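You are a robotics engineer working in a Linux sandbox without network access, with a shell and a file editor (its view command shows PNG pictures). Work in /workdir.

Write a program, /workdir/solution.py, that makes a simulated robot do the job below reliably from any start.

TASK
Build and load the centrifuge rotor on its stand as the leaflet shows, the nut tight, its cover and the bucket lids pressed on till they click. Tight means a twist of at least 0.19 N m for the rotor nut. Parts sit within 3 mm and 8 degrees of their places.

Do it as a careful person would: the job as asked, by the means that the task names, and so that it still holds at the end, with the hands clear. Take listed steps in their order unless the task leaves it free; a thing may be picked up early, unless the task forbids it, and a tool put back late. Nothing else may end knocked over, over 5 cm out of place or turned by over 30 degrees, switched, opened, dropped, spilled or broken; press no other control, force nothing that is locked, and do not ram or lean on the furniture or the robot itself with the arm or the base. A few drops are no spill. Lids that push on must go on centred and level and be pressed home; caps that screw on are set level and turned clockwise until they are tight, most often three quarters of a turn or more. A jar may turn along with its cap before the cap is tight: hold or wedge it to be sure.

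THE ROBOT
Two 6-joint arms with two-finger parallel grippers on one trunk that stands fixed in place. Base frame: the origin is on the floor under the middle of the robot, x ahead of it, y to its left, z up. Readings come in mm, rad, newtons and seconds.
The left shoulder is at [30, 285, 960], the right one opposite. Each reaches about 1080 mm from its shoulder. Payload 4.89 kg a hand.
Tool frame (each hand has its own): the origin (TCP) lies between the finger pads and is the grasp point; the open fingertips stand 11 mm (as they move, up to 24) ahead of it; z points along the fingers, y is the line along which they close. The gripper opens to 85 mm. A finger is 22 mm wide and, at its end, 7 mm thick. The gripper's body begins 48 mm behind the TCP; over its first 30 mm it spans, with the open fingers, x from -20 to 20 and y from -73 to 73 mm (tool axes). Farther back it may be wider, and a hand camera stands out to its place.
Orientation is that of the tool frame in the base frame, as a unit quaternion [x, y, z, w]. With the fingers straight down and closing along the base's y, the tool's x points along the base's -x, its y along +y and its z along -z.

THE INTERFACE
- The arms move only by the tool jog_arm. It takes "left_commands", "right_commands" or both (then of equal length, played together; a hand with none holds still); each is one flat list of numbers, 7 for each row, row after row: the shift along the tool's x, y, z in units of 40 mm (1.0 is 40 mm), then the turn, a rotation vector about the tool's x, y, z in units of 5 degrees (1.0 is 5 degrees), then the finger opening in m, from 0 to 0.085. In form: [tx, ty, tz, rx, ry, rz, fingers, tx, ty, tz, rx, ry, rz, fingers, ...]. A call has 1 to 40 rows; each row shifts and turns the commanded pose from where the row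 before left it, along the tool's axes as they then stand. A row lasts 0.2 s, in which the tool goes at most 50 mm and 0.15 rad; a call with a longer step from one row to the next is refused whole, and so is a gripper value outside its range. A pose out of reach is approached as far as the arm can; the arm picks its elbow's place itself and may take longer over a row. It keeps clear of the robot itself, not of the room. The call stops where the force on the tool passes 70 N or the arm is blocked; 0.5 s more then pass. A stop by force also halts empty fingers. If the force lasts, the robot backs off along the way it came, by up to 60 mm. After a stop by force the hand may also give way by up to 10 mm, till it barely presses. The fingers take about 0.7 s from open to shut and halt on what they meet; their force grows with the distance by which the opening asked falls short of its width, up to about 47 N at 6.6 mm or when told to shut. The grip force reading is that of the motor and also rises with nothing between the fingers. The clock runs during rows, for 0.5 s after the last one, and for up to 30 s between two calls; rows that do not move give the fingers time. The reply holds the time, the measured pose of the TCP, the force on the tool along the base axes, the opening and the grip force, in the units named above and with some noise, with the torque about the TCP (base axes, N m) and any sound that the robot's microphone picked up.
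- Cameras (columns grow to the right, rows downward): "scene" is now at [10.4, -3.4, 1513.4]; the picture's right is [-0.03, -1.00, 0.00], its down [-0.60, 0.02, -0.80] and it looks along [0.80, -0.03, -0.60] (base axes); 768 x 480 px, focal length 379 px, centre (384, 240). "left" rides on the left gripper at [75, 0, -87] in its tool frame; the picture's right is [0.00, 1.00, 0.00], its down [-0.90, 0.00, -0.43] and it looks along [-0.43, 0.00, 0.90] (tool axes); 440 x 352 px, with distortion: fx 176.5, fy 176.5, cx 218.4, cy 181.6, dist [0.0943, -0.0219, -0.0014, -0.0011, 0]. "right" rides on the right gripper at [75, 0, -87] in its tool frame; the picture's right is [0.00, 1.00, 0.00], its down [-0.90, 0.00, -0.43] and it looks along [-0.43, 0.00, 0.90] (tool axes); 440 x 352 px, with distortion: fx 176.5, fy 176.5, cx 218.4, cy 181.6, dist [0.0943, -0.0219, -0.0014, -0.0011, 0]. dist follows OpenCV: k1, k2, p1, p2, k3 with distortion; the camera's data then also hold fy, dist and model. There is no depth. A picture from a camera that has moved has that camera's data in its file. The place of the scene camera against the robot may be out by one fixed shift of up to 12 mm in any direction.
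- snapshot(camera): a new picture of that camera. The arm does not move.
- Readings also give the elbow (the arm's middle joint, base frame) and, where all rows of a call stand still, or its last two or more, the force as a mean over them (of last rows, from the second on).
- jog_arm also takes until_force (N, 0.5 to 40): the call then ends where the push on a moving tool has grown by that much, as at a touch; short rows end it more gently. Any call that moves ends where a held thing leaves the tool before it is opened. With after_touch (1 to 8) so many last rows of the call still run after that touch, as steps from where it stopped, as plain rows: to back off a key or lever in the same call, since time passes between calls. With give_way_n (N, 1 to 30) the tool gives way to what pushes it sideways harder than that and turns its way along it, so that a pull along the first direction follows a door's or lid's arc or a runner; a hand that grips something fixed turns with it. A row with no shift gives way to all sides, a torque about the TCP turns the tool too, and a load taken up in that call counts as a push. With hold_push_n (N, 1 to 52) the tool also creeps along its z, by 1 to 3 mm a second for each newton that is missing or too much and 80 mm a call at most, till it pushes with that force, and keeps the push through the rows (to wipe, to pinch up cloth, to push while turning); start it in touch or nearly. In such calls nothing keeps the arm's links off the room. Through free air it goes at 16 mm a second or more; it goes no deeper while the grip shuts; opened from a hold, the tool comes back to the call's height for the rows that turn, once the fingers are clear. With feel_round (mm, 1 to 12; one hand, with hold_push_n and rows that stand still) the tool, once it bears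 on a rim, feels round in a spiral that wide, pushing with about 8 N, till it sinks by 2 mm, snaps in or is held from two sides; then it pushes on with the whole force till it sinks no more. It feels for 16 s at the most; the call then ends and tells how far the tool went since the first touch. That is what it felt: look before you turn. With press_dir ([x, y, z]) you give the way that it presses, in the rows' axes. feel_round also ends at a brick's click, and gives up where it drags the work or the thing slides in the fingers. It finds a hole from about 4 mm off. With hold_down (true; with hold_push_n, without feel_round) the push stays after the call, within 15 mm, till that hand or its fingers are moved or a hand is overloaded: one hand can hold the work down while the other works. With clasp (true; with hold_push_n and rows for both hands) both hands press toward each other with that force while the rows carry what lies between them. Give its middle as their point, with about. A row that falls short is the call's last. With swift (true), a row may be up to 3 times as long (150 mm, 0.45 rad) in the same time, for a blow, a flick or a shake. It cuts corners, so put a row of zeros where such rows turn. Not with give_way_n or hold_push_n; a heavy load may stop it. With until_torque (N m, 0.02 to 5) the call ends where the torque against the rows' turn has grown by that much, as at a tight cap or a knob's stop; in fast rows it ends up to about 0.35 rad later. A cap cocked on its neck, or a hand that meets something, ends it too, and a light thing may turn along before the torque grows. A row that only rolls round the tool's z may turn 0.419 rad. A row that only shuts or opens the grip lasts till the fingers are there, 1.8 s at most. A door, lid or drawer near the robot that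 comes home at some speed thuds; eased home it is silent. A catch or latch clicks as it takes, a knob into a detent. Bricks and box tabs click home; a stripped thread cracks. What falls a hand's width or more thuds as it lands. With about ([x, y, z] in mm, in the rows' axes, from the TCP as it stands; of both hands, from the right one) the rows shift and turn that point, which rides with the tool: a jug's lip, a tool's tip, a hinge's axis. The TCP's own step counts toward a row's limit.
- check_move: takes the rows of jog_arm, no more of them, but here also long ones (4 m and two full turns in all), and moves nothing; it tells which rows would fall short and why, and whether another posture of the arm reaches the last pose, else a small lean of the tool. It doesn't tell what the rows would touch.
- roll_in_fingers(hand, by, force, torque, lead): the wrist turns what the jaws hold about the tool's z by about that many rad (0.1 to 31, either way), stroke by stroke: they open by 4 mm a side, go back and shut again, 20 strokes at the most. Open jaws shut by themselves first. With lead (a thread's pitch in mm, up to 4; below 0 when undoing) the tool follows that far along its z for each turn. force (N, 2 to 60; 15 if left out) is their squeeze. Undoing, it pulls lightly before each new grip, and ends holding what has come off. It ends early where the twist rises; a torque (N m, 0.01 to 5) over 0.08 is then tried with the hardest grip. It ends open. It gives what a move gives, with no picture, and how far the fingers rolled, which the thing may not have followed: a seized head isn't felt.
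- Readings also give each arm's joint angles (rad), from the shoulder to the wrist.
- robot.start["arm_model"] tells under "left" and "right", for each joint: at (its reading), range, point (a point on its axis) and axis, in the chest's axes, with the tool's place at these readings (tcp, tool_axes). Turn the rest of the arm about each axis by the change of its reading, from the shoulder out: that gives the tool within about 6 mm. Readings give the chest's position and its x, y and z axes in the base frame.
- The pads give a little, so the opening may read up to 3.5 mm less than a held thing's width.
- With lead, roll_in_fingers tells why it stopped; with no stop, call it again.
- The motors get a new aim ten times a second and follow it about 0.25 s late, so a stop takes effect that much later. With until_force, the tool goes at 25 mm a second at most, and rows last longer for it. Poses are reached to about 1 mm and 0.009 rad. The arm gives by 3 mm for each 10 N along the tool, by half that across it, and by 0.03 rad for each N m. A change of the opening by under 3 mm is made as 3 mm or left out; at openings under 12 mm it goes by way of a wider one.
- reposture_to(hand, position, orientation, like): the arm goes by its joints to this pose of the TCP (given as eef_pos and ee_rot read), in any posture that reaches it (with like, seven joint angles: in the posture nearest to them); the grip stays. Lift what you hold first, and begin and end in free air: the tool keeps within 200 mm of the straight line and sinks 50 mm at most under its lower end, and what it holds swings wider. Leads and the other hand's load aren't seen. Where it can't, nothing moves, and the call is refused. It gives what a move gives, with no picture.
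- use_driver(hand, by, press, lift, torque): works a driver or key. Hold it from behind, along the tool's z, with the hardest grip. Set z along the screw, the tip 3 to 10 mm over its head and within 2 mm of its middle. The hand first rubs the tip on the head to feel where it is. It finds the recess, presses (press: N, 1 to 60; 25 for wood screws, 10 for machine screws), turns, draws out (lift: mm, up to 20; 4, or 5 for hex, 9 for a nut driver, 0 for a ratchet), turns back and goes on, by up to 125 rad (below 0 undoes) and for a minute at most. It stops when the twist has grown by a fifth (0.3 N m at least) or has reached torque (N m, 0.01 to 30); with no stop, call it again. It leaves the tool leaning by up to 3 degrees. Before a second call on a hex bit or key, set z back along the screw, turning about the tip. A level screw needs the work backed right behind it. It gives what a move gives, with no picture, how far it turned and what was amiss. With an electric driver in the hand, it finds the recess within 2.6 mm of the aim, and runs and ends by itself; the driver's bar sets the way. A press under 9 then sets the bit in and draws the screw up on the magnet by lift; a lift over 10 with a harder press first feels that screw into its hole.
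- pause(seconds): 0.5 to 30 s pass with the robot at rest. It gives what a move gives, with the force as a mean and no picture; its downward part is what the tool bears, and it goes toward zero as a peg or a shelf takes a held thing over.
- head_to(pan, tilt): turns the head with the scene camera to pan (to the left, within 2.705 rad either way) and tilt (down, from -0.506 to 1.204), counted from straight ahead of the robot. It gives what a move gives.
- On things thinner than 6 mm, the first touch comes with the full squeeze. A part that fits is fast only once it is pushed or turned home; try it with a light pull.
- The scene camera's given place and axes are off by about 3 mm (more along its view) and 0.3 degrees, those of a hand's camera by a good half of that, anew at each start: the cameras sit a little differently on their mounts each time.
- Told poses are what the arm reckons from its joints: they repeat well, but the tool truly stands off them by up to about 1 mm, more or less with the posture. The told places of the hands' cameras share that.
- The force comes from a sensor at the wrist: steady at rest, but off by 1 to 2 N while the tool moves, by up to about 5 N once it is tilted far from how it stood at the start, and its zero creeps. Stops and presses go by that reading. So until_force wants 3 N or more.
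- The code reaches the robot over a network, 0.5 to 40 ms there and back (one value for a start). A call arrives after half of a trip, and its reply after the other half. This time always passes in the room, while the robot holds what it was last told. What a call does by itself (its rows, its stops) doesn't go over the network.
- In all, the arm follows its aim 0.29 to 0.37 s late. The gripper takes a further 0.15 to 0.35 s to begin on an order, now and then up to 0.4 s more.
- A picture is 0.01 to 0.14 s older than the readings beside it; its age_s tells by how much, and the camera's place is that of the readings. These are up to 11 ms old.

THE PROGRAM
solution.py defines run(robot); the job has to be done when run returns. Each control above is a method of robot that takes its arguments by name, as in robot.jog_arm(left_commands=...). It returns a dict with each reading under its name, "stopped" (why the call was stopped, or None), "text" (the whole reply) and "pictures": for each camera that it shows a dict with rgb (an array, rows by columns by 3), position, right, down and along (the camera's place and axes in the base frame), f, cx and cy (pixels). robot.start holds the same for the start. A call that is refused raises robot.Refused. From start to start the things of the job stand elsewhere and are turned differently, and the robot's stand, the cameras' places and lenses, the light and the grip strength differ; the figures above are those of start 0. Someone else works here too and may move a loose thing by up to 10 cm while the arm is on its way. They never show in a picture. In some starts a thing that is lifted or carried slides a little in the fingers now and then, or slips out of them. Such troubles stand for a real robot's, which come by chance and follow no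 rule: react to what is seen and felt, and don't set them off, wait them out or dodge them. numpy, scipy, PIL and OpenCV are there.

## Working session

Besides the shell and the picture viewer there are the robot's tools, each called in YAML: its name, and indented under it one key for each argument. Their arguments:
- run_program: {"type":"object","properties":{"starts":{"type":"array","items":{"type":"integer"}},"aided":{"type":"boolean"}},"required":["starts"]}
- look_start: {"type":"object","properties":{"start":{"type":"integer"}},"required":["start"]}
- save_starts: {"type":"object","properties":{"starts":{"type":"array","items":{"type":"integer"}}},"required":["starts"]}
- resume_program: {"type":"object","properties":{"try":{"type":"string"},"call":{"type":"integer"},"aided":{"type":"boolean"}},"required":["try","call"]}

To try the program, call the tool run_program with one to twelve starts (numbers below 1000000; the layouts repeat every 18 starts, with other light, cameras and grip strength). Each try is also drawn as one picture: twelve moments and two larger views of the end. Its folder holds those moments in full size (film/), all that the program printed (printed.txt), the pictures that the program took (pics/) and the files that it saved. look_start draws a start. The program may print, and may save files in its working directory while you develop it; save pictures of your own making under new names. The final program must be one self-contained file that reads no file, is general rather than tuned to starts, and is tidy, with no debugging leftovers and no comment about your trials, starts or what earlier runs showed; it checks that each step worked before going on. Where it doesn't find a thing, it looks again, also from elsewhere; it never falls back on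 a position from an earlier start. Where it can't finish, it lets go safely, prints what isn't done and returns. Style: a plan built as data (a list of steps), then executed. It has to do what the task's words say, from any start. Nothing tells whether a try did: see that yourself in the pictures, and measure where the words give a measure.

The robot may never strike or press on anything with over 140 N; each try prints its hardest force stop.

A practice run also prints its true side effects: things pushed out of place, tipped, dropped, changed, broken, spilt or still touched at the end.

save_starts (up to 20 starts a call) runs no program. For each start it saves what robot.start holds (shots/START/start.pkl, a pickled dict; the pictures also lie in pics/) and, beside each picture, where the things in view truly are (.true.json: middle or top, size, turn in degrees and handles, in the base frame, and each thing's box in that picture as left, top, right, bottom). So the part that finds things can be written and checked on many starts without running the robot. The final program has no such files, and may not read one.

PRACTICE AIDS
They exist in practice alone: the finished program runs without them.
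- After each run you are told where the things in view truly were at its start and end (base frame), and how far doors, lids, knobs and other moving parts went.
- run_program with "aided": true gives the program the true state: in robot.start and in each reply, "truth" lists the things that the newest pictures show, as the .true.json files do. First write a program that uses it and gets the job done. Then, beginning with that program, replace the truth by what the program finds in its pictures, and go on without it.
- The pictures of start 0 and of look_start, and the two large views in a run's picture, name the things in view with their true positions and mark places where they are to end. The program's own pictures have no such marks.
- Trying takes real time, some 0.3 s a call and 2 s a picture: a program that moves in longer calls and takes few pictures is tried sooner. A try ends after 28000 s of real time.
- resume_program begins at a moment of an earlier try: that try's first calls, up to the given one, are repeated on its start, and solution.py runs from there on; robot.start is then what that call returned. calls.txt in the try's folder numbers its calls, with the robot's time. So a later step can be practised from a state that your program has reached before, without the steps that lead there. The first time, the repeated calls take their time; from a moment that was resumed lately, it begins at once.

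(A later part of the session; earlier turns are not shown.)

```bash
cd /workdir && cat src/30_vision.py src/35_finding.py
```

```text
# -------------------------------------------------------------------- vision

TONES = {
    "dark": (-0.36, -0.40, -0.24),
    "light": (0.36, 0.40, 0.24),
    "yellow": (0.5, 0.4, -0.9),
    "red": (1.0, -0.7, -0.3),
    "green": (-0.7, 1.0, -0.3),
    "blue": (-0.7, -0.5, 1.2),
}


class View:
    """A picture, white-balanced on the bench, with its camera's lens and pose."""

    def __init__(self, picture):
        rgb = np.asarray(picture["rgb"], np.float32)
        level = rgb.mean(-1)
        plain = (level >= np.percentile(level, 60)) & (np.ptp(rgb, axis=-1) <= 0.25 * level)
        self.rgb = rgb / np.median(rgb[plain] if plain.any() else rgb.reshape(-1, 3), axis=0).clip(20)
        self.smooth = cv2.GaussianBlur(self.rgb, (0, 0), 0.7)
        u, _, vt = np.linalg.svd(np.array([picture[k] for k in ("right", "down", "along")], float).T)
        self.told = pose(picture["position"])
        self.told[:3, :3] = u @ vt
        self.pose = self.told
        self.focal = np.array([picture["f"], picture.get("fy", picture["f"])], float)
        self.centre = np.array([picture["cx"], picture["cy"]], float)
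        self.dist = np.array(picture.get("dist", np.zeros(5)), float)
        self.size = np.array(rgb.shape[1::-1])
        self.free = np.ones(rgb.shape[:2], np.uint8)
        self.screens = []

    @property
    def eye(self):
        return self.pose[:3, 3]

    def bend(self, xy):
        k1, k2, p1, p2, k3 = self.dist
        x, y = xy[..., 0], xy[..., 1]
        r2 = x * x + y * y
        rc = np.minimum(r2, 3.0)
        gain = 1 + rc * (k1 + rc * (k2 + rc * k3))
        return np.stack([x * gain + 2 * p1 * x * y + p2 * (rc + 2 * np.minimum(x * x, 3)),
                         y * gain + 2 * p2 * x * y + p1 * (rc + 2 * np.minimum(y * y, 3))], -1)

    def pixels(self, local):
        """Pixels of points that are given in the camera's frame."""
        return self.bend(local[..., :2] / np.maximum(local[..., 2:], 1.0)) * self.focal + self.centre

    def project(self, points):
        return self.pixels(apply(inverse(self.pose), points))

    def on_level(self, pixels, z):
        """Where the sight lines through these pixels meet the height z."""
        goal = (np.asarray(pixels, float) - self.centre) / self.focal
        xy = goal.copy()
        for _ in range(12):
            xy += 0.9 * (goal - self.bend(xy))
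        ray = np.concatenate([xy, np.ones_like(xy[..., :1])], -1) @ self.pose[:3, :3].T
        return self.eye + ray * (z - self.eye[2]) / np.minimum(ray[..., 2:], -1e-3)

    def shows(self, pixels, border=2):
        inside = ((pixels >= border) & (pixels <= self.size - 1 - border)).all(-1)
        at = np.clip(np.rint(pixels), 0, self.size - 1).astype(int)
        return inside & (self.free[at[..., 1], at[..., 0]] > 0)

    def colours(self, pixels, image=None):
        image = self.smooth if image is None else image
        where = [pixels[..., 1], pixels[..., 0]]
        return np.stack([map_coordinates(image[..., c], where, order=1, mode="nearest") for c in range(3)], -1)

    def outline(self, local):
        """Indices of the corners on a convex body's outline, clockwise in the picture."""
        flat = local[:, :2] / np.maximum(local[:, 2:], 1.0)
        return cv2.convexHull(flat.astype(np.float32), returnPoints=False)[:, 0]

    def mask(self, shape, at, grow=0):
        """The pixels that a shape covers."""
        out = np.zeros_like(self.free)
        for solid in shape.solids:
            local = apply(inverse(self.pose) @ at, solid.corners)
            if (local[:, 2] > 5).all():
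                polygon = np.rint(self.pixels(subdivide(local[self.outline(local)])).clip(-2000, 2000) * 8)
                cv2.fillPoly(out, [polygon.astype(np.int32)], 1, shift=3)
        kernel = cv2.getStructuringElement(cv2.MORPH_ELLIPSE, (2 * abs(grow) + 1,) * 2)
        return (cv2.dilate if grow > 0 else cv2.erode)(out, kernel)

    def without(self, placed, grow=3):
        """This view, less the pixels that are covered by these pairs of shape and pose."""
        out = copy.copy(self)
        for shape, at in placed:
            out.free = out.free & (1 - self.mask(shape, at, grow))
        return out

    def behind(self, placed):
        """This view, less what is hidden behind these pairs of shape and pose."""
        out = copy.copy(self)
        out.screens = self.screens + placed
        return out


def edge_points(view, shape, at, spacing=2.0):
    """Visible points on a shape's edges: their places in the shape, pixels, normals and tones."""
    to_camera = inverse(view.pose) @ at
    eye = inverse(to_camera)[:3, 3]
    lines = [(s.corners[view.outline(apply(to_camera, s.corners))], s.tone, k)
             for k, s in enumerate(shape.solids) if s.tone]
    lines += [(corners[::-1] if eye[2] > corners[0, 2] else corners, tone, -1) for corners, tone in shape.creases]
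    found = []
    for corners, tone, owner in lines:
        ring = np.vstack([subdivide(corners), corners[:1]])
        run = np.r_[0, np.cumsum(np.linalg.norm(np.diff(view.pixels(apply(to_camera, ring)), axis=0), axis=1))]
        marks = (np.arange(spacing / 2, min(run[-1], 4000), spacing) + np.array([[0], [-1.5], [1.5]])) % max(run[-1], 1)
        points = np.stack([np.interp(marks, run, ring[:, c]) for c in range(3)], -1)
        found.append((points, np.tile([*TONES.get(tone, (0, 0, 0)), owner], (1, marks.shape[1], 1))))
    points, tags = (np.concatenate(column, axis=1) for column in zip(*found))
    local = apply(to_camera, points)
    pixels = view.pixels(local)
    tangent = pixels[2] - pixels[1]
    length = np.linalg.norm(tangent, axis=1)
    normals = tangent[:, ::-1] * [1, -1] / length.clip(1e-6)[:, None]
    points, pixels, tones, owners = points[0], pixels[0], tags[0, :, :3], tags[0, :, 3]
    keep = view.shows(pixels) & (local[0, :, 2] > 10) & (length > 2.5)
    for k, solid in enumerate(shape.solids):
        outlines = (0.3, np.inf) if solid.tone else (0.0, 1.0)
        for rival, (grow, reach) in ((owners < 0, (-0.3, 1.0)), ((owners >= 0) & (owners != k), outlines)):
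            test = keep & rival
            if test.any():
                keep[test] = ~solid.crosses(eye, points[test], grow, reach)
    for screen, stands in view.screens:
        to_screen = inverse(stands) @ at
        for solid in screen.solids:
            keep[keep] = ~solid.crosses(apply(to_screen, eye), apply(to_screen, points[keep]), 1.0, 0.98)
    return points[keep], pixels[keep], normals[keep], tones[keep]


def find_edges(view, pixels, normals, tones, span):
    """For each point, how far out along its normal the nearest clear edge lies, and its strength."""
    step = 0.5
    offsets = np.arange(-span - 1.5, span + 1.51, step)
    line = pixels[:, None] + offsets[None, :, None] * normals[:, None]
    side = normals[:, None, ::-1] * [1, -1]
    profile = sum(view.colours(line + k * side) for k in (-1, 0, 1)) / 3
    fall = (profile[:, :-4] - profile[:, 4:]) / 2
    plain = ~tones.any(-1)
    strength = np.where(plain[:, None], np.linalg.norm(fall, axis=-1) / 1.7, (fall * tones[:, None]).sum(-1))
    before, here, after = strength[:, :-2], strength[:, 1:-1], strength[:, 2:]
    offsets = offsets[3:-3]
    peaks = np.where((here >= before) & (here > after), here, 0) * view.shows(line[:, 3:-3], 1)
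    best = np.argmax(peaks * np.exp(-(offsets / span) ** 2), axis=1)
    pick = np.arange(len(best)), best
    bow = np.minimum(before[pick] - 2 * here[pick] + after[pick], -1e-6)
    return offsets[best] + step * np.clip((before[pick] - after[pick]) / (2 * bow), -1, 1), peaks[pick].clip(0)


@dataclass
class Fit:
    """Fitted values, and for each shape which of its edge points bear them out."""
    values: np.ndarray
    borne: list

    def support(self, which=slice(None)):
        borne = np.concatenate(self.borne[which])
        return float(borne.mean()) if len(borne) >= 8 else 0.0


def fit_edges(layout, spread, spans=(6, 3, 2, 1.5), start=None):
    """Fits the values for which shapes lie on the edges in their pictures.

    layout(values) lists (view, camera pose, shape, shape's pose); `spread` is how far from zero
    each value is expected to lie.
    """
    spread = np.asarray(spread, float)
    values = np.zeros(len(spread)) if start is None else np.array(start, float)
    for span in spans:
        seen = []
        for view, camera, shape, at in layout(values):
            view.pose = camera
            points, pixels, normals, tones = edge_points(view, shape, at)
            offsets, strength = find_edges(view, pixels, normals, tones, span)
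            seen.append((points, normals, pixels + offsets[:, None] * normals, strength))
        strength = np.concatenate([s[3] for s in seen])
        trust = np.clip((strength - 0.008) / 0.04, 0, 1)

        def misses(v):
            return np.concatenate([((view.pixels(apply(inverse(camera) @ at, points)) - goal) * normals).sum(-1)
                                   for (view, camera, _, at), (points, normals, goal, _) in zip(layout(v), seen)])

        miss = misses(values)
        slope = np.stack([(misses(values + 0.01 * e) - miss) / 0.01 for e in np.eye(len(values))], -1)
        change = np.zeros(len(values))
        for width in np.geomspace(span / 2, max(0.35, span / 6), 6):
            weight = trust / (1 + ((miss + slope @ change) / width) ** 2) ** 2 / 0.5 ** 2
            normal = slope.T @ (slope * weight[:, None]) + np.diag(spread ** -2)
            change = -np.linalg.solve(normal, slope.T @ (weight * miss) + values / spread ** 2)
        values = values + change
        miss = miss + slope @ change
    return Fit(values, np.split((np.abs(miss) < 0.9) & (strength > 0.015), np.cumsum([len(s[0]) for s in seen])[:-1]))


def best_shift(view, shape, at, shifts):
    """Of these shifts of a shape, the one that lays its edges on the strongest edges in the picture."""
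    points, _, normals, tones = edge_points(view, shape, at, 3.0)
    if not len(points):
        return shifts[0] * 0, 0.0
    pixels = view.project(apply(at, points)[None] + shifts[:, None])
    fall = (view.colours(pixels - normals) - view.colours(pixels + normals)) / 2
    strength = np.where(tones.any(-1), (fall * tones).sum(-1), np.linalg.norm(fall, axis=-1) / 1.7)
    scores = (np.tanh(strength / 0.06) * view.shows(pixels)).mean(-1)
    return shifts[np.argmax(scores)], float(scores.max())


def grid(*spans):
    """All shifts on a grid, from one (half width, step) for each axis."""
    axes = [np.arange(-half, half + step / 2, step) for half, step in spans]
    return np.stack(np.meshgrid(*axes, indexing="ij"), -1).reshape(-1, len(axes))


def from_above(view, centre, half, scale):
    """The picture laid out on the level plane through `centre`: colours, what is seen, and places."""
    steps = np.arange(-half, half + scale / 2, scale)
    places = centre + np.stack(np.meshgrid(steps, steps, [0.0], indexing="ij"), -1)[:, :, 0]
    local = apply(inverse(view.pose), places)
    pixels = view.pixels(local)
    seen = view.shows(pixels, 1) & (local[..., 2] > 20)
    maps = pixels.astype(np.float32)
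    return cv2.remap(view.smooth, maps[..., 0], maps[..., 1], cv2.INTER_LINEAR), seen, places


def spots(view, mark, centre, half, most=8):
    """Places where a round mark stands out from the ring around it, the clearest first."""
    tone, inner, outer, around = mark
    scale = max(1.0, outer / 8)
    colours, seen, places = from_above(view, centre, half, scale)
    channel = (colours @ np.float32(TONES[tone])) * seen
    n = math.ceil(around / scale)
    radius = np.hypot(*np.mgrid[-n:n + 1, -n:n + 1]) * scale
    means = []
    for kernel in ((radius >= inner) & (radius < outer), (radius > outer + 1) & (radius <= around)):
        kernel = np.float32(kernel) / kernel.sum()
        share, total = (cv2.filter2D(np.float32(a), -1, kernel, borderType=cv2.BORDER_CONSTANT) for a in (seen, channel))
        means.append(np.where(share > 0.6, total / share.clip(0.1), np.nan))
    contrast = np.nan_to_num(means[0] - means[1]).astype(np.float32)
    peaks = (contrast >= cv2.dilate(contrast, np.ones((2 * n + 1,) * 2))) & (contrast > 0.04)
    return places[peaks][np.argsort(-contrast[peaks])[:most]]


# ------------------------------------------------------------ finding things

STILL = np.zeros((1, 3))


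@dataclass
class Sighting:
    pose: np.ndarray
    support: float
    count: int


def fit_standing(view, shape, guess, turn=1e-3):
    """Fits a shape that stands near the guessed pose, and may be turned by about `turn` from it."""
    def place(v):
        return shifted(guess, v[:3]) @ pose(turn=(0, 0, v[3]))

    fit = fit_edges(lambda v: [(view, view.pose, shape, place(v))], [8, 8, 0.4, turn], (3, 2, 1.5))
    return Sighting(place(fit.values), fit.support(), len(fit.borne[0]))


def has_colour(view, kind, at):
    _, inner, outer, _ = kind.mark
    tone, least = kind.colour
    pixels = view.project(apply(at, circle((inner + outer) / 2, kind.height, 24)))
    pixels = pixels[view.shows(pixels, 1)]
    return len(pixels) >= 10 and np.median(view.colours(pixels) @ TONES[tone]) > least


def best_turn(view, shape, at, turns):
    """The pose, turned about its own axis by the one of these turns that fits the picture best."""
    return max((at @ pose(turn=(0, 0, turn)) for turn in turns), key=lambda p: best_shift(view, shape, p, STILL)[1])


def turn_to_pins(view, at, turns):
    """A bucket's pose, turned to where its pins show."""
    rough = best_turn(view, PINS, at, turns)
    fit = fit_edges(lambda v: [(view, view.pose, PINS, rough @ pose(turn=(0, 0, v[0])))], [3], (2, 1.5))
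    return rough @ pose(turn=(0, 0, fit.values[0]))


def find_parts(view, kind, centre, half):
    """Parts of this kind that stand on the bench within `half` of `centre`, the surest first."""
    found = []
    for top in spots(view, kind.mark, centre + UP * (kind.raised + kind.height), half, kind.count + 10):
        guess = upright(top - UP * kind.height)
        if not has_colour(view, kind, guess):
            continue
        if kind.shape is ROTOR:
            sighting = fit_standing(view, ROTOR, best_turn(view, ROTOR, guess, range(0, 90, 2)), 10)
        else:
            shift, _ = best_shift(view, kind.shape, guess, grid((8, 1), (8, 1), (0, 1)))
            sighting = fit_standing(view, kind.shape, shifted(guess, shift))
        if sighting.count >= 20 and sighting.support >= 0.5 and has_colour(view, kind, sighting.pose):
            if kind.shape is BUCKET:
                sighting.pose = turn_to_pins(view, sighting.pose, range(0, 180, 3))
            found.append(sighting)
    return sorted(found, key=lambda s: -s.support)


def find_stand(view, centre, half):
    """The stand, by its dark blue base plate."""
    colours, seen, places = from_above(view, centre + UP * 9, half, 4.0)
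    navy = np.float32((colours[..., 2] > 1.2 * colours[..., 0]) & (colours[..., 2] < 0.8) & seen)
    share = cv2.blur(navy, (40, 40))
    guess = upright(places[np.unravel_index(np.argmax(share), share.shape)] - UP * 9)
    if share.max() < 0.3:
        return None
    shifts = grid((24, 2), (24, 2), (0, 1))
    tries = [(turned, *best_shift(view, STAND, turned, shifts))
             for turned in (guess @ pose(turn=(0, 0, turn)) for turn in range(-45, 45, 3))]
    turned, shift, _ = max(tries, key=lambda t: t[2])
    sighting = fit_standing(view, STAND, shifted(turned, shift), 5)
    return sighting if sighting.support >= 0.35 else None


def fingers_in(views, mount):
    """A view that shows only the open fingertips, before the lightest ground that these views give."""
    view = copy.copy(views[0])
    view.smooth = np.max([v.smooth for v in views], axis=0)
    view.pose = mount
    row = round(view.project([0, 0, fingertip(OPEN)])[1])
    view.free = np.zeros_like(view.free)
    view.free[row - 22:row + 30] = 1
    return view


def calibrate(views, mount, stand):
    """Fits a hand camera's pose on the tool, and the stand's pose, to views of the stand and the fingertips."""
    fingers = fingers_in(views, mount)
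    mount = shifted(mount, -best_shift(fingers, FINGERTIPS, np.eye(4), grid((6, 0.75), (6, 0.75), (6, 1.5)))[0])
    for view in views:
        view.pose = view.tool @ mount
    stand = shifted(stand, np.median([best_shift(v, STAND, stand, grid((24, 1.5), (24, 1.5), (6, 3)))[0] for v in views], 0))

    def unpack(v):
        return shifted(mount, v[:3]) @ pose(turn=v[3:6]), shifted(stand, v[6:9]) @ pose(turn=(0, 0, v[9]))

    def layout(v):
        camera, place = unpack(v)
        return [(fingers, camera, FINGERTIPS, np.eye(4))] + [
            (view, view.tool @ camera, STAND, shifted(place, v[10 + 3 * k:13 + 3 * k])) for k, view in enumerate(views)]

    fit = fit_edges(layout, [3] * 3 + [0.4] * 3 + [10] * 3 + [3] + [0.8] * 3 * len(views), (6, 4, 3, 2, 1.5))
    return (*unpack(fit.values), fit.support())


def fit_held(view, kind, grip, spread, spans):
    """Fits a part in the fingers; its pose is in the tool's frame."""
    about = pose(apply(grip, UP * kind.grip_height))

    def place(v):
        return about @ pose(v[:3], v[3:]) @ inverse(about) @ grip

    fit = fit_edges(lambda v: [(view, view.pose, kind.shape, view.tool @ place(v))], spread, spans)
    return Sighting(place(fit.values), fit.support(), len(fit.borne[0]))
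```

```bash
cd /workdir && cat src/40_hand.py src/50_bench.py
```

```text
# ---------------------------------------------------------------------- arms

FINGERS_DOWN = pose(turn=(0, 180, 0))
CAMERA_IN_TOOL = np.array([75.0, 0.0, -87.0])
OPEN = 85.0


def tool_pose(at, heading, lean):
    """Fingers down and leaning toward `heading`, closing along a level line."""
    return upright(at, heading) @ pose(turn=(0, -lean, 0)) @ FINGERS_DOWN


def viewpoint(target, distance, heading, lean, off_axis=10.0):
    """The tool pose whose camera sees the target, `off_axis` degrees further from the fingers."""
    tool = tool_pose((0, 0, 0), heading, lean)
    a = math.radians(25.4 - off_axis)
    return shifted(tool, target - apply(tool, CAMERA_IN_TOOL + distance * np.array([-math.sin(a), 0, math.cos(a)])))


def between(a, b, step, turn):
    """Poses from a (left out) to b along a straight line."""
    shift, rotation = b[:3, 3] - a[:3, 3], turn_between(a, b)
    n = max(1, math.ceil(norm(shift) / step), math.ceil(norm(rotation) / turn))
    return [shifted(a, shift * k / n) @ pose(turn=rotation * k / n) for k in range(1, n + 1)]


class Hand:
    """One arm with its gripper and camera. Moves are reckoned from the measured pose."""

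    def __init__(self, robot, side):
        self.robot, self.side = robot, side
        self.sign = 1 if side == "left" else -1
        self.shoulder = np.add(robot.start["chest position"], robot.start["arm_model"][side]["point"][0])
        self.home = tool_pose(self.shoulder + [390, 30 * self.sign, 290], 0, 0)
        self.heard = []
        self.read(robot.start)
        self.mount = inverse(self.pose) @ View(robot.start["pictures"][side]).pose
        self.asked = min(self.opening, OPEN)
        self.load = None  # the thing in the fingers
        self.grip = None  # its pose in the tool's frame

    def read(self, reply):
        self.pose = pose(reply[self.side + "_eef_pos"], Rotation.from_quat(reply[self.side + "_ee_rot"]).as_rotvec(True))
        self.opening = reply[self.side + "_opening"]
        self.force = np.array(reply[self.side + "_wrist_force"])
        self.torque = np.array(reply[self.side + "_wrist_torque"])
        self.stopped = reply["stopped"]
        self.heard += [word for line in reply["text"].splitlines() if line.startswith("heard")
                       for word in re.findall(r"\w+", line)]

    @property
    def place(self):
        return self.pose[:3, 3]

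    def slack(self, tool):
        """What the arm has to spare at this pose: mm of stretch, or degrees of its nearest joint limit."""
        mirror = np.array([1, self.sign, 1])
        x, z = tool[:3, 0] * mirror, tool[:3, 2] * mirror
        wrist = (tool[:3, 3] - self.shoulder) * mirror - 242 * z
        out = math.sqrt(max(wrist[0] ** 2 + wrist[1] ** 2 - 134 ** 2, 1.0))
        unpan = pose(turn=(0, 0, -math.degrees(math.atan2(wrist[1], wrist[0]) + math.atan2(134, out))))[:3, :3]
        x, z = unpan @ x, unpan @ z
        bend, pitch = math.degrees(math.acos(np.clip(-z[1], -1, 1))), math.atan2(-z[0], -z[2])
        stretch = math.hypot(out - 100 * math.cos(pitch), wrist[2] + 100 * math.sin(pitch))
        x = (pose(turn=(-bend, 0, 0)) @ pose(turn=(0, -math.degrees(pitch), 0)))[:3, :3] @ x
        roll = math.degrees(math.atan2(x[2], -x[0]))
        return min(816.5 - stretch, stretch - 300, 170 - abs(roll), 70 - abs(bend - 90))

    def within_reach(self, tool):
        """The pose, drawn in toward the shoulder as far as the arm needs it."""
        inward = (self.shoulder - tool[:3, 3]) * [1, 1, 0]
        choices = (shifted(tool, inward / norm(inward) * by) for by in range(0, 150, 2))
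        return next((choice for choice in choices if self.slack(choice) >= 3), tool)

    def bearing(self, place):
        return math.degrees(math.atan2(*(place - self.shoulder)[1::-1]))

    def jog(self, poses, still=2, **options):
        """One row to each pose, then rows at rest. Tells whether all of them ran."""
        rows, last = [], self.pose
        for tool in list(poses) + [None] * still:
            tool = last if tool is None else tool
            rows.append([*(inverse(last) @ tool)[:3, 3] / 40, *turn_between(last, tool) / 5, self.asked / 1000])
            last = tool
        for first in range(0, len(rows), 40):
            flat = [float(v) for row in rows[first:first + 40] for v in row]
            self.read(self.robot.jog_arm(**{self.side + "_commands": flat}, **options))
            if self.stopped:
                return False
        return True

    def move(self, *waypoints, step=35.0, turn=6.0, still=2, **options):
        poses = [self.pose]
        for waypoint in waypoints:
            poses += between(poses[-1], waypoint, step, turn)
        return self.jog(poses[1:], still, **options)

    def trim(self, goal):
        """Takes out what the arm is left off its goal in free air."""
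        for _ in range(2):
            if norm(goal[:3, 3] - self.place) > 0.8 or norm(turn_between(self.pose, goal)) > 0.5:
                self.move(goal, step=5)

    def push_down(self, force, rows=10, **options):
        self.jog([], rows, hold_push_n=force, press_dir=[float(v) for v in -self.pose[2, :3]], **options)

    def set_fingers(self, opening):
        self.asked = float(np.clip(opening, 0, OPEN))
        self.jog([], still=1)

    def look(self):
        view = View(self.robot.snapshot(camera=self.side)["pictures"][self.side])
        view.pose = self.pose @ self.mount
        view.tool = self.pose
        return view.without([(gripper(round(self.opening)), self.pose)])


# ----------------------------------------------------------------- the bench

@dataclass(eq=False)
class Thing:
    kind: Kind
    pose: np.ndarray
    state: str = "loose"  # or "held", or "fitted"
    detail: int = 0       # edge points in the best picture of it
    support: float = 0    # the share of them that fitted

    @property
    def place(self):
        return self.pose[:3, 3]


@dataclass
class Grasp:
    """How a hand takes a thing and sets it down: the tool's lean, and its heading at either end."""
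    hand: Hand
    thing: Thing
    lean: float
    taking: float
    setting: float
    merit: float


def holding(kind, foot, heading, lean):
    """The tool pose that holds a part, with the part's axis running up through the finger pads."""
    across = min(5.0, lean / 4)
    height = kind.grip_height + (11 - across) * math.sin(math.radians(lean))
    return tool_pose(foot + UP * height, heading, lean) @ pose((-across, 0, -fingertip(kind.width)))


def loosely(kind):
    """The opening with which the fingers pass over a part."""
    return min(OPEN, round(kind.width) + 16)


class Bench:
    """What is known about where the stand and the parts are."""

    def __init__(self, stand):
        self.stand = stand
        self.things = []

    def having(self, state, kind=None):
        return [thing for thing in self.things if thing.state == state and kind in (None, thing.kind)]

    def below(self, place):
        return np.array([place[0], place[1], self.stand[2, 3]])

    def fitted(self, name, near):
        return min(self.having("fitted", KINDS[name]), key=lambda t: norm(t.place - near[:3, 3]))

    def seat(self, kind, fork=None):
        """Where a part belongs: on the spindle, or in the fork that points this many quarter turns round."""
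        if fork is None:
            return self.stand @ pose(UP * kind.seat)
        rotor = self.fitted("rotor", self.stand)
        yaw = yaw_of(self.stand) + 90 * fork
        yaw += wrap(yaw_of(rotor.pose) - yaw, 90)
        seat = upright(self.below(rotor.place), yaw) @ pose((FORK_RADIUS, 0, kind.seat))
        if kind.onto:
            seat[:2, 3] = self.fitted(kind.onto, seat).place[:2]
        return seat

    def sight(self, view, focus=None, height_spread=0.5):
        """Fits the stand, the rotor and one more fitted thing to a view, and notes how they sit.

        Tells by how much the whole seems shifted in this view, and how well the last of them fitted.
        """
        things = [t for t in self.having("fitted") if t.kind.shape is ROTOR and t is not focus] + [focus] * bool(focus)
        views = [view.behind(self.built()[1:])] + [view.behind(self.built(but=thing)) for thing in things]
        spread = [1.5, 1.5, 1]
        for thing in things:
            spread += [0.3, 0.3, 0.3, 2] if thing.kind.shape is ROTOR else [2, 2, height_spread, 1e-3]

        def poses(v):
            return [shifted(t.pose, own[:3]) @ pose(turn=(0, 0, own[3])) for t, own in zip(things, v[3:].reshape(-1, 4))]

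        def layout(v):
            shapes = [STAND] + [thing.kind.shape for thing in things]
            return [(part, view.pose, shape, shifted(at, v[:3]))
                    for part, shape, at in zip(views, shapes, [self.stand] + poses(v))]

        fit = fit_edges(layout, spread, (4, 3, 2, 1.5))
        for thing, at in zip(things, poses(fit.values)):
            if thing.kind.shape is ROTOR:
                at[:3, 3] = thing.place
            thing.pose = at
        return fit.values[:3], fit.support(slice(-1, None))

    def posts(self, but=None, wider=0):
        """All obstacles but one thing, with loose things taken as `wider` than they are."""
        rows = [posts_at(self.stand, STAND_POSTS)]
        rows += [posts_at(thing.pose, thing.kind.posts) for thing in self.having("fitted") if thing is not but]
        rows += [posts_at(thing.pose, thing.kind.posts + RACK_POSTS * bool(thing.kind.raised)) + [0, 0, 0, wider]
                 for thing in self.having("loose") if thing is not but]
        return np.vstack(rows)

    def built(self, but=None):
        """The shapes and poses of the stand and of what is on it."""
        return [(STAND, self.stand)] + [(t.kind.shape, t.pose) for t in self.having("fitted") if t is not but]

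    def take_in(self, view, centre, half):
        """Notes the loose parts that a view shows around a place on the bench, and returns them."""
        view = view.without(self.built())
        wanted = {kind: kind.count - len(self.having("fitted", kind) + self.having("held", kind)) for kind in KINDS.values()}
        sightings = [(kind, sighting) for kind in wanted if wanted[kind] for sighting in find_parts(view, kind, centre, half)]
        covered, seen = np.zeros_like(view.free), []
        for kind, sighting in sorted(sightings, key=lambda pair: -pair[1].support - 0.1 * math.log(pair[1].count)):
            ahead, aside, _ = apply(inverse(self.stand), sighting.pose[:3, 3])
            mask = view.mask(kind.shape, sighting.pose)
            if not wanted[kind] or ahead > 260 or max(abs(ahead), abs(aside)) < 80 or (mask & covered).sum() > 0.6 * mask.sum():
                continue
            wanted[kind] -= 1
            covered |= mask
            thing = next((t for t in self.having("loose", kind) if norm(t.place - sighting.pose[:3, 3]) < 20), None)
            if thing is None:
                thing = Thing(kind, sighting.pose)
                self.things.append(thing)
            if sighting.count >= 0.8 * thing.detail:
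                thing.pose, thing.detail, thing.support = sighting.pose, sighting.count, sighting.support
            seen.append(thing)
        return seen

    def headings(self, hand, kind, at, lean, lift, posts, choices):
        """Those of these headings with which a hand can hold a part at a pose, each with its merit."""
        outline = gripper(loosely(kind)).surface
        posts = posts[np.linalg.norm(posts[:, :2] - at[:2, 3], axis=1) - posts[:, 3] < 200]
        bearing = hand.bearing(at[:3, 3])
        good = {}
        for heading in choices:
            tool = holding(kind, at[:3, 3], heading, lean)
            slack = min(hand.slack(tool), hand.slack(shifted(tool, UP * lift)))
            if slack >= 4 and abs(wrap(heading - bearing)) <= 100:
                room = clearance(apply(tool, outline), posts) if len(posts) else math.inf
                if room >= 2:
                    good[heading] = min(room, 12) + min(slack, 20) / 5 - lean / 8 - abs(wrap(heading - bearing)) / 15
        return good

    def grasps(self, hand, thing, seat, entry):
        """The ways in which a hand can take a thing and set it on a seat."""
        kind, posts = thing.kind, self.posts(but=thing)
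        yaw = yaw_of(thing.pose)
        takings = yaw + np.arange(0, 360, 90 if kind.shape is ROTOR else 10)
        for lean in kind.leans:
            taking = self.headings(hand, kind, thing.pose, lean, kind.lift, posts, takings)
            turn = yaw_of(seat) - yaw if kind.period else 0
            setting = self.headings(hand, kind, seat, lean, entry + 14, posts, takings + turn) if taking else {}
            for (first, a), (second, b) in itertools.product(taking.items(), setting.items()):
                if not kind.period or abs(wrap(second - first - turn, kind.period)) < 1:
                    yield Grasp(hand, thing, lean, wrap(first), wrap(second), a + b + 10 * thing.support)
```

```bash
cd /workdir && cat src/60_job.py; cat dev/build.py dev/debug.py dev/hooks.py dev/lg.sh dev/v.py
```

```text
# ------------------------------------------------------------------- the job

WORK_AREA = np.array([800.0, 0.0, 900.0])
STAND_VIEWS = {"left": ((-25, 15), (-65, 25), (10, 30)), "right": ((30, 20), (65, 28), (0, 32))}
SURVEY = {"left": (((-50, 250, 230), 0, 5), ((-120, 30, 200), 0, 0)),
          "right": (((40, -300, 260), 5, 15), ((-80, -280, 260), 0, 0))}
NUDGES = ((0, 0), (1.5, 0), (-1.5, 0), (0, 1.5), (0, -1.5), (3, 0), (-3, 0))


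class Trouble(Exception):
    """Something did not go as it should."""


class Job:
    def __init__(self, robot):
        self.robot = robot
        self.hands = [Hand(robot, side) for side in ("left", "right")]
        self.bench = None

    # ---- getting about

    def travel(self, hand, goal):
        """Up, across over all that is in the way, and down to the goal."""
        for other in self.hands:
            if other is not hand and norm(other.place - other.home[:3, 3]) > 20:
                self.go(other, other.home)
        self.go(hand, goal)

    def go(self, hand, goal):
        outline = gripper(round(hand.asked)).surface
        if hand.load:
            outline = np.vstack([outline, apply(hand.grip, hand.load.kind.shape.surface)])
        across = [hand.pose] + between(hand.pose, goal, 20, 6)
        height = max(hand.place[2], goal[2, 3])
        if self.bench:
            posts = self.bench.posts(wider=30)
            height = max(height, *(tool[2, 3] + rise_over(apply(tool, outline), posts, 15) for tool in across))
        corners = [hand.pose] + [shifted(end, UP * (height - end[2, 3])) for end in (hand.pose, goal)] + [goal]
        step = 25 if hand.load else 36
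        path = []
        for a, b in zip(corners, corners[1:]):
            path += [hand.within_reach(tool) for tool in between(a, b, step, 6) + [b]]
        steps = [tool for a, b in zip([hand.pose] + path, path) for tool in between(a, b, 45, 8)]
        if not hand.jog(steps):
            raise Trouble(f"the {hand.side} arm was stopped on its way: {hand.stopped}")

    # ---- looking round

    def get_ready(self):
        for hand in self.hands:
            self.go(hand, hand.home)
        self.robot.head_to(pan=0, tilt=0.6)
        stand = find_stand(View(self.robot.snapshot(camera="scene")["pictures"]["scene"]), WORK_AREA, 400)
        self.bench = Bench(stand.pose)
        for hand in reversed(self.hands):
            views = []
            for heading, lean in STAND_VIEWS[hand.side]:
                self.travel(hand, viewpoint(self.bench.stand[:3, 3] + UP * 50, 220, heading, lean, 5))
                views.append(hand.look())
            hand.mount, self.bench.stand, support = calibrate(views, hand.mount, self.bench.stand)
            self.survey([hand])

    def survey(self, hands):
        for hand in hands:
            hand.asked = OPEN
            for offset, heading, lean in SURVEY[hand.side]:
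                self.travel(hand, tool_pose(self.bench.stand[:3, 3] + offset, heading, lean))
                self.bench.take_in(hand.look(), self.bench.below(hand.place), 330)

    # ---- taking a part

    def choose(self, things, seat, hands):
        options = (grasp for hand in hands for thing in things
                   for grasp in self.bench.grasps(hand, thing, seat, thing.kind.entry))
        return max(options, key=lambda g: g.merit - 3 * (norm(g.hand.place - g.hand.home[:3, 3]) < 20), default=None)

    def fetch(self, kind, seat):
        if not self.bench.having("loose", kind):
            self.survey(reversed(self.hands))
        grasp = self.choose(self.bench.having("loose", kind), seat, self.hands)
        if grasp is None:
            raise Trouble(f"no {kind.name} is within reach")
        hand, thing = grasp.hand, grasp.thing
        above = UP * (kind.height - kind.grip_height + 22)
        hand.asked = loosely(kind)
        self.travel(hand, shifted(holding(kind, thing.place, grasp.taking, grasp.lean), above))
        yaw = yaw_of(thing.pose)
        thing.detail = 0
        if thing not in self.bench.take_in(hand.look(), self.bench.below(thing.place), 130):
            self.bench.things.remove(thing)
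            raise Trouble(f"the {kind.name} is not where it was")
        if kind.period:
            grasp.taking += wrap(yaw_of(thing.pose) - yaw, kind.period)
        goal = holding(kind, thing.place, grasp.taking, grasp.lean)
        hand.move(shifted(goal, above), step=10)
        if not hand.move(goal, step=5, until_force=8):
            hand.move(shifted(goal, above), step=10)
            raise Trouble(f"the fingers met something beside the {kind.name}")
        hand.trim(goal)
        hand.set_fingers(0)
        if abs(hand.opening - kind.width + 1.5) > 3.5:
            raise Trouble(f"the fingers missed the {kind.name}")
        hand.load, hand.grip, thing.state = thing, inverse(hand.pose) @ thing.pose, "held"
        hand.grip[1, 3] = 0
        hand.taken = hand.grip
        hand.move(shifted(hand.pose, UP * 8), step=3, still=0)
        hand.move(shifted(hand.pose, UP * (kind.lift - 8)), step=12)
        self.check_grip(hand, hand.look())
        hand.taken = hand.grip
        return grasp

    def check_grip(self, hand, view):
        kind = hand.load.kind
        if hand.opening < kind.width - 5:
            raise Trouble(f"the {kind.name} has slipped out of the fingers")
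        held = fit_held(view, kind, hand.taken, [1.5, 0.3, 0.4, 0.2, 0.7, 0.2], (4, 2, 1.5))
        if held.support < 0.45:
            raise Trouble(f"the {kind.name} has slid")
        hand.grip = held.pose
        if kind.shape is BUCKET:
            hand.grip = inverse(view.tool) @ turn_to_pins(view, view.tool @ held.pose, range(-6, 7, 3))
        return held

    # ---- setting it on its seat

    def over(self, hand, seat, height, heading=None):
        """The tool pose that holds the part upright, this far over its seat."""
        kind = hand.load.kind
        yaw = yaw_of(hand.pose @ hand.grip)
        if heading is not None:
            yaw += wrap(heading - yaw_of(hand.pose) - 180)
        if kind.period:
            yaw += wrap(yaw_of(seat) - yaw, kind.period)
        return upright(seat[:3, 3] + UP * height, yaw) @ inverse(hand.grip)

    def line_up(self, hand, step):
        """Brings the part over its seat, by pictures that show them both. Returns the seat as they show it."""
        kind = hand.load.kind
        for _ in range(3):
            view = hand.look()
            self.check_grip(hand, view)
            receiver = kind.onto and self.bench.fitted(kind.onto, self.bench.seat(kind, step.fork))
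            shift, _ = self.bench.sight(view.without([(kind.shape, view.tool @ hand.grip)]), receiver)
            seat = shifted(self.bench.seat(kind, step.fork), shift)
            goal = self.over(hand, seat, kind.entry + 14)
            off = norm(goal[:3, 3] - hand.place)
            if off < 4:
                break
            hand.trim(goal)
        hand.move(self.over(hand, seat, kind.entry + 5), step=5)
        hand.trim(self.over(hand, seat, kind.entry + 5))
        return seat

    def lower(self, hand, seat, enough, force=6):
        """Lowers the part till it bears within `enough` of its seat, giving way sideways and trying round about."""
        free = hand.force
        ahead, aside = hand.pose[:3, 1] @ pose(turn=(0, 0, 90))[:3, :3], hand.pose[:3, 1]
        for forward, sideways in NUDGES:
            aim = shifted(seat, forward * ahead + sideways * aside)
            for _ in range(4):
                hand.move(self.over(hand, aim, self.height_over(hand, aim) - 0.1), self.over(hand, aim, -4),
                          step=2.2, still=0, until_force=force)
                hand.jog([], still=2)
                height, side_force = self.height_over(hand, seat), (hand.force - free) * [1, 1, 0]
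                if height < enough:
                    return height
                if norm(side_force) < 1.5:
                    break
                aim = shifted(aim, side_force / norm(side_force) * min(1.2, 0.3 * norm(side_force)))
            hand.move(self.over(hand, aim, height + 5), step=3)
        raise Trouble(f"the {hand.load.kind.name} does not go onto its seat")

    def height_over(self, hand, seat):
        return apply(hand.pose, hand.grip[:3, 3])[2] - seat[2, 3]

    def let_go(self, hand):
        thing, kind = hand.load, hand.load.kind
        hand.set_fingers(loosely(kind))
        hand.load = None
        hand.move(shifted(hand.pose, UP * (kind.height - kind.grip_height + 22)), step=8)

    def set_down(self, hand, seat):
        self.lower(hand, seat, 3)
        self.let_go(hand)

    def screw_on(self, hand, seat):
        self.lower(hand, seat, 10.5, 4)
        for _ in range(4):
            hand.read(self.robot.roll_in_fingers(hand=hand.side, by=31, force=20, torque=0.3, lead=1.25))
            if hand.stopped:
                break
        self.let_go(hand)

    def press_on(self, hand, seat):
        kind = hand.load.kind
        hand.heard.clear()
        self.lower(hand, seat, 5.5)
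        self.let_go(hand)
        hand.set_fingers(0)
        lean = 180 - tilt_of(hand.pose)
        edge = apply(hand.pose, (min(9.5, 3 * lean), 0, fingertip(0)))
        touching = shifted(hand.pose, seat[:3, 3] + UP * kind.height - edge)
        hand.move(shifted(touching, UP * 8), step=5)
        hand.trim(shifted(touching, UP * 8))
        hand.move(shifted(touching, UP * -3), step=1.2, still=0, until_force=4)
        for force in (15, 30, 45):
            hand.push_down(force)
        hand.push_down(2)
        hand.move(shifted(touching, UP * 20), step=5)

    def recover(self):
        for hand in self.hands:
            if hand.load and hand.opening > hand.load.kind.width - 5:
                raise Trouble("still holding")
            if hand.load:
                self.bench.things.remove(hand.load)
                hand.load = None
                hand.set_fingers(OPEN)
                hand.look()

    def carry_out(self, step):
        for _ in range(4):
            try:
                return self.fit(step)
            except Trouble as trouble:
                print(f"{step.part}: {trouble}")
                self.recover()
        raise Trouble(f"the {step.part} is not fitted")

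    def fit(self, step):
        kind = KINDS[step.part]
        seat = self.bench.seat(kind, step.fork)
        grasp = self.fetch(kind, seat)
        hand, thing = grasp.hand, grasp.thing
        self.travel(hand, self.over(hand, seat, kind.entry + 14, grasp.setting))
        step.means(self, hand, self.line_up(hand, step))
        thing.pose, thing.state = self.bench.seat(kind, step.fork), "fitted"
        self.bench.sight(hand.look(), thing, 2)


@dataclass(frozen=True)
class Step:
    part: str
    means: callable
    fork: int = None


FORKS = (0, 1, 3, 2)  # the far ones first
PLAN = [Step("rotor", Job.set_down), Step("washer", Job.set_down), Step("nut", Job.screw_on), Step("cover", Job.press_on),
        *(Step("bucket", Job.set_down, fork) for fork in FORKS),
        *(Step("sleeve", Job.set_down, fork) for fork in FORKS),
        *(Step("tube", Job.set_down, fork) for fork in FORKS),
        *(Step("lid", Job.press_on, fork) for fork in FORKS)]


def run(robot):
    job = Job(robot)
    job.get_ready()
    for step in PLAN:
        job.carry_out(step)
"""build.py final | build.py LAST [run_dir step]"""
import sys,glob,base64,pickle
src=''.join(open(f).read() for f in sorted(glob.glob('/workdir/src/*.py')))
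if sys.argv[1]!='final':
    res=''
    if len(sys.argv)>2:
        raw=open(glob.glob('/workdir/runs/%s*/state%02d.pkl'%(sys.argv[2],int(sys.argv[3])))[0],'rb').read(); res=base64.b64encode(raw).decode()
        print('resume at call',pickle.loads(raw)['call'])
    src+='\nLAST=%s\nRESUME=%r\nHOOKS=%r\n'%(sys.argv[1],res,open('/workdir/dev/hooks.py').read()+(open('/workdir/tmp/exp.py').read() if 'exp' in sys.argv else ''))+open('/workdir/dev/debug.py').read()
compile(src,'solution.py','exec')
open('/workdir/solution.py','w').write(src)


# ---- development harness (never part of the final program)
import pickle, base64, traceback, re as _re, time as _time
np.set_printoptions(suppress=True, precision=2, linewidth=200)
_print = print
def print(*a): log('TROUBLE', *a, show=True)
_LOG = open('log.txt', 'w')
_S = dict(call=0, clock=0.0, truth={}, views=0)
def log(*a, show=False):
    t = '[%d %.0fs] ' % (_S['call'], _S['clock']) + ' '.join(('%.2f' % x) if isinstance(x, float) else str(x) for x in a)
    _LOG.write(t + '\n'); _LOG.flush()
    if show: _print(t)
class _Robot:
    def __init__(s, r): s.r = r; s.start = r.start; s.Refused = r.Refused; s.last = None
    def __getattr__(s, name):
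        f = getattr(s.r, name)
        def call(**k):
            rep = f(**k); _S['call'] += 1; s.last = rep
            _S['clock'] = rep.get('clock', _S['clock'])
            if rep.get('truth'): _S['truth'] = rep['truth']
            if name != 'snapshot':
                side = k.get('hand') or ('right' if 'right_commands' in k else 'left')
                opts = {a: (np.round(b, 2).tolist() if isinstance(b, (list, float)) else b) for a, b in k.items() if 'commands' not in a}
                n = len(k.get(side + '_commands', [])) // 7
                extra = [l for l in rep['text'].split('\n') if not _re.match(r'(clock|left_|right_|chest|head pan|truth|\w+ joints allow)', l) and l.strip()]
                log('   ', name, side[0], n, opts, np.array(rep[side + '_eef_pos']), 'F', np.array(rep[side + '_wrist_force']), 'T', np.array(rep[side + '_wrist_torque']),
                    'o', rep[side + '_opening'], '|', _re.sub(r'; the commanded pose now lies.*?got', '', ' '.join(extra))[:400])
            return rep
        return call
def _wrap(cls, name, after):
    f = getattr(cls, name)
    def g(self, *a, **k):
        r = f(self, *a, **k); after(self, r, *a, **k); return r
    setattr(cls, name, g)
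def _pose(m): return '%s yaw %.1f tilt %.1f' % (m[:3, 3], yaw_of(m), tilt_of(m))
_NAMES = {'rotor': 'centrifuge rotor', 'washer': 'clamp washer', 'nut': 'rotor nut', 'cover': 'nut cover', 'bucket': 'rotor bucket', 'sleeve': 'tube sleeve', 'tube': 'crude oil tube', 'lid': 'bucket lid'}
def _true(kind, at):
    ts = [t for t in _S['truth'] or [] if t['name'] == _NAMES[kind.name]]
    if not ts: return ''
    c = apply(at, [0, 0, kind.height / 2])
    t = min(ts, key=lambda t: norm(c - t['centre']))
    return 'true-est %s dyaw %.1f tilt %s' % (t['centre'] - c, wrap(t['yaw'] - yaw_of(at), kind.period) if kind.period else 0, t['tilt'])
def _look(self, v):
    p = self.robot.last['pictures'][self.side]; job = _S['job']
    pickle.dump(dict(picture=dict(p), tool=self.pose, mount=self.mount, opening=self.opening, side=self.side, grip=self.grip if self.load else None,
                     load=self.load.kind.name if self.load else None, truth=self.robot.last.get('truth'), stand=job.bench.stand,
                     things=[(t.kind.name, t.pose, t.state) for t in job.bench.things]), open('v%04d.pkl' % _S['call'], 'wb'))
    log('  look', self.side)
_wrap(Hand, 'look', _look)
def _state(job):
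    return dict(stand=job.bench.stand, things=[{**vars(t), 'kind': t.kind.name} for t in job.bench.things],
                hands=[{k: v for k, v in vars(h).items() if k not in ('robot', 'load')} for h in job.hands],
                job={k: v for k, v in vars(job).items() if k not in ('robot', 'hands', 'bench')},
                bench={k: v for k, v in vars(job.bench).items() if k not in ('things',)}, call=_S['call'])
exec(HOOKS)
def run(robot):
    robot = _Robot(robot)
    first = 0
    if RESUME:
        st = pickle.loads(base64.b64decode(RESUME)); first = st['step']; _S['call'] = st['call']
        job = Job.__new__(Job); job.robot = robot; job.hands = []; vars(job).update(st['job'])
        for d in st['hands']:
            h = Hand.__new__(Hand); h.heard = []; vars(h).update(d); h.robot = robot; h.load = None; job.hands.append(h)
        job.bench = Bench(st['stand']); vars(job.bench).update(st['bench']); job.bench.things = [Thing(**{**t, 'kind': KINDS[t['kind']]}) for t in st['things']]
        _S['job'] = job
    else:
        job = _S['job'] = Job(robot)
    try:
        if 'experiment' in globals():
            for h in job.hands: h.read(robot.start)
            return experiment(job, robot, *job.hands)
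        if not RESUME:
            job.get_ready()
            log('stand', _pose(job.bench.stand), [(t.kind.name, t.place[:2].round().tolist(), round(t.support, 2)) for t in job.bench.things])
        for k, step in list(enumerate(PLAN))[first:LAST]:
            pickle.dump({**_state(job), 'step': k}, open('state%02d.pkl' % k, 'wb'))
            log('STEP', k, step.part, step.fork)
            job.carry_out(step)
        pickle.dump({**_state(job), 'step': LAST}, open('state%02d.pkl' % LAST, 'wb'))
        log('END', show=True)
    except Exception as e:
        log('FAILED', k if 'k' in dir() else '', repr(e), show=True); log(traceback.format_exc())
_wrap(Job, 'choose', lambda s, g, *a: log(' choose', g and (g.hand.side, g.thing.place, g.lean, round(g.taking), round(g.setting), round(g.merit, 1))))
_wrap(Job, 'check_grip', lambda s, f, h, v: log(' grip', (h.grip - h.taken)[:3, 3], turn_between(h.taken, h.grip), 'sup', f.support, f.count, _true(h.load.kind, h.pose @ h.grip)))
_wrap(Bench, 'sight', lambda s, r, v, f=None, *a: log(' sight', r[0], 'sup', r[1], 'rotor', [round(wrap(yaw_of(t.pose), 90), 1) for t in s.having('fitted', KINDS['rotor'])], f and (f.kind.name, f.place, _true(f.kind, shifted(f.pose, r[0])))))
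_wrap(Job, 'lower', lambda s, r, h, *a, **k: log(' lowered to', float(r)))
_wrap(Bench, 'take_in', lambda s, r, *a, **k: log(' seen', [(t.kind.name, t.place[:2].round(1).tolist(), round(t.support, 2), t.detail, _true(t.kind, t.pose)[9:]) for t in r]))
def _result(s, r, step):
    seat = s.bench.seat(KINDS[step.part], step.fork)
    ts = [t for t in _S['truth'] if t['name'] == _NAMES[step.part] and norm(seat[:2, 3] - t['centre'][:2]) < 20]
    log(' RESULT', step.part, step.fork, [(t['centre'][:2], t['foot_top_z'], t['yaw'], t['tilt']) for t in ts])
_wrap(Job, 'fit', _result)
#!/bin/bash
# lg.sh run [from-step [to-step]] : the log without free-air moves
f=$(ls -d /workdir/runs/$1*|head -1)/log.txt
awk -v a="${2:-0}" -v b="${3:-99}" '/\] STEP /{s=$4} s!=""&&s>=a&&s<=b' $f | grep -v '^ \|Traceback\|  look \| seen \|jog_arm . [0-9]* {} .*| *$' | sed 's/array//g; s/true-est/te/; s/np.float64//g; s/stopped in row \([0-9]*\) ([a-z]* hand): the force on the tool changed by as much as was asked/touch@\1/g; s/ T \[[^]]*\]//; s/, .press_dir.: \[[^]]*\]//; s/  */ /g' | cut -c1-${W:-190}
"""v.py run cols scale calls... : raw pictures (flipped) of saved views"""
import sys; sys.path.insert(0,'/workdir/dev')
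from lab import *
d=glob.glob('/workdir/runs/%s*'%sys.argv[1])[0]; ims=[]
for c in sys.argv[4:]:
    crop=c.endswith('c'); c=int(c.rstrip('c'))
    v=lv(d+'/v%04d.pkl'%c); im=np.ascontiguousarray(v.raw[::-1,::-1]); sc=float(sys.argv[3])
    if crop: im=im[60:236,110:330]; sc*=2
    im=cv2.resize(im,None,fx=sc,fy=sc,interpolation=cv2.INTER_CUBIC); cv2.putText(im,v.name,(4,14),0,0.45,(255,255,0),1); ims.append(im)
tile(ims,int(sys.argv[2]),'/workdir/tmp/a.png')
```

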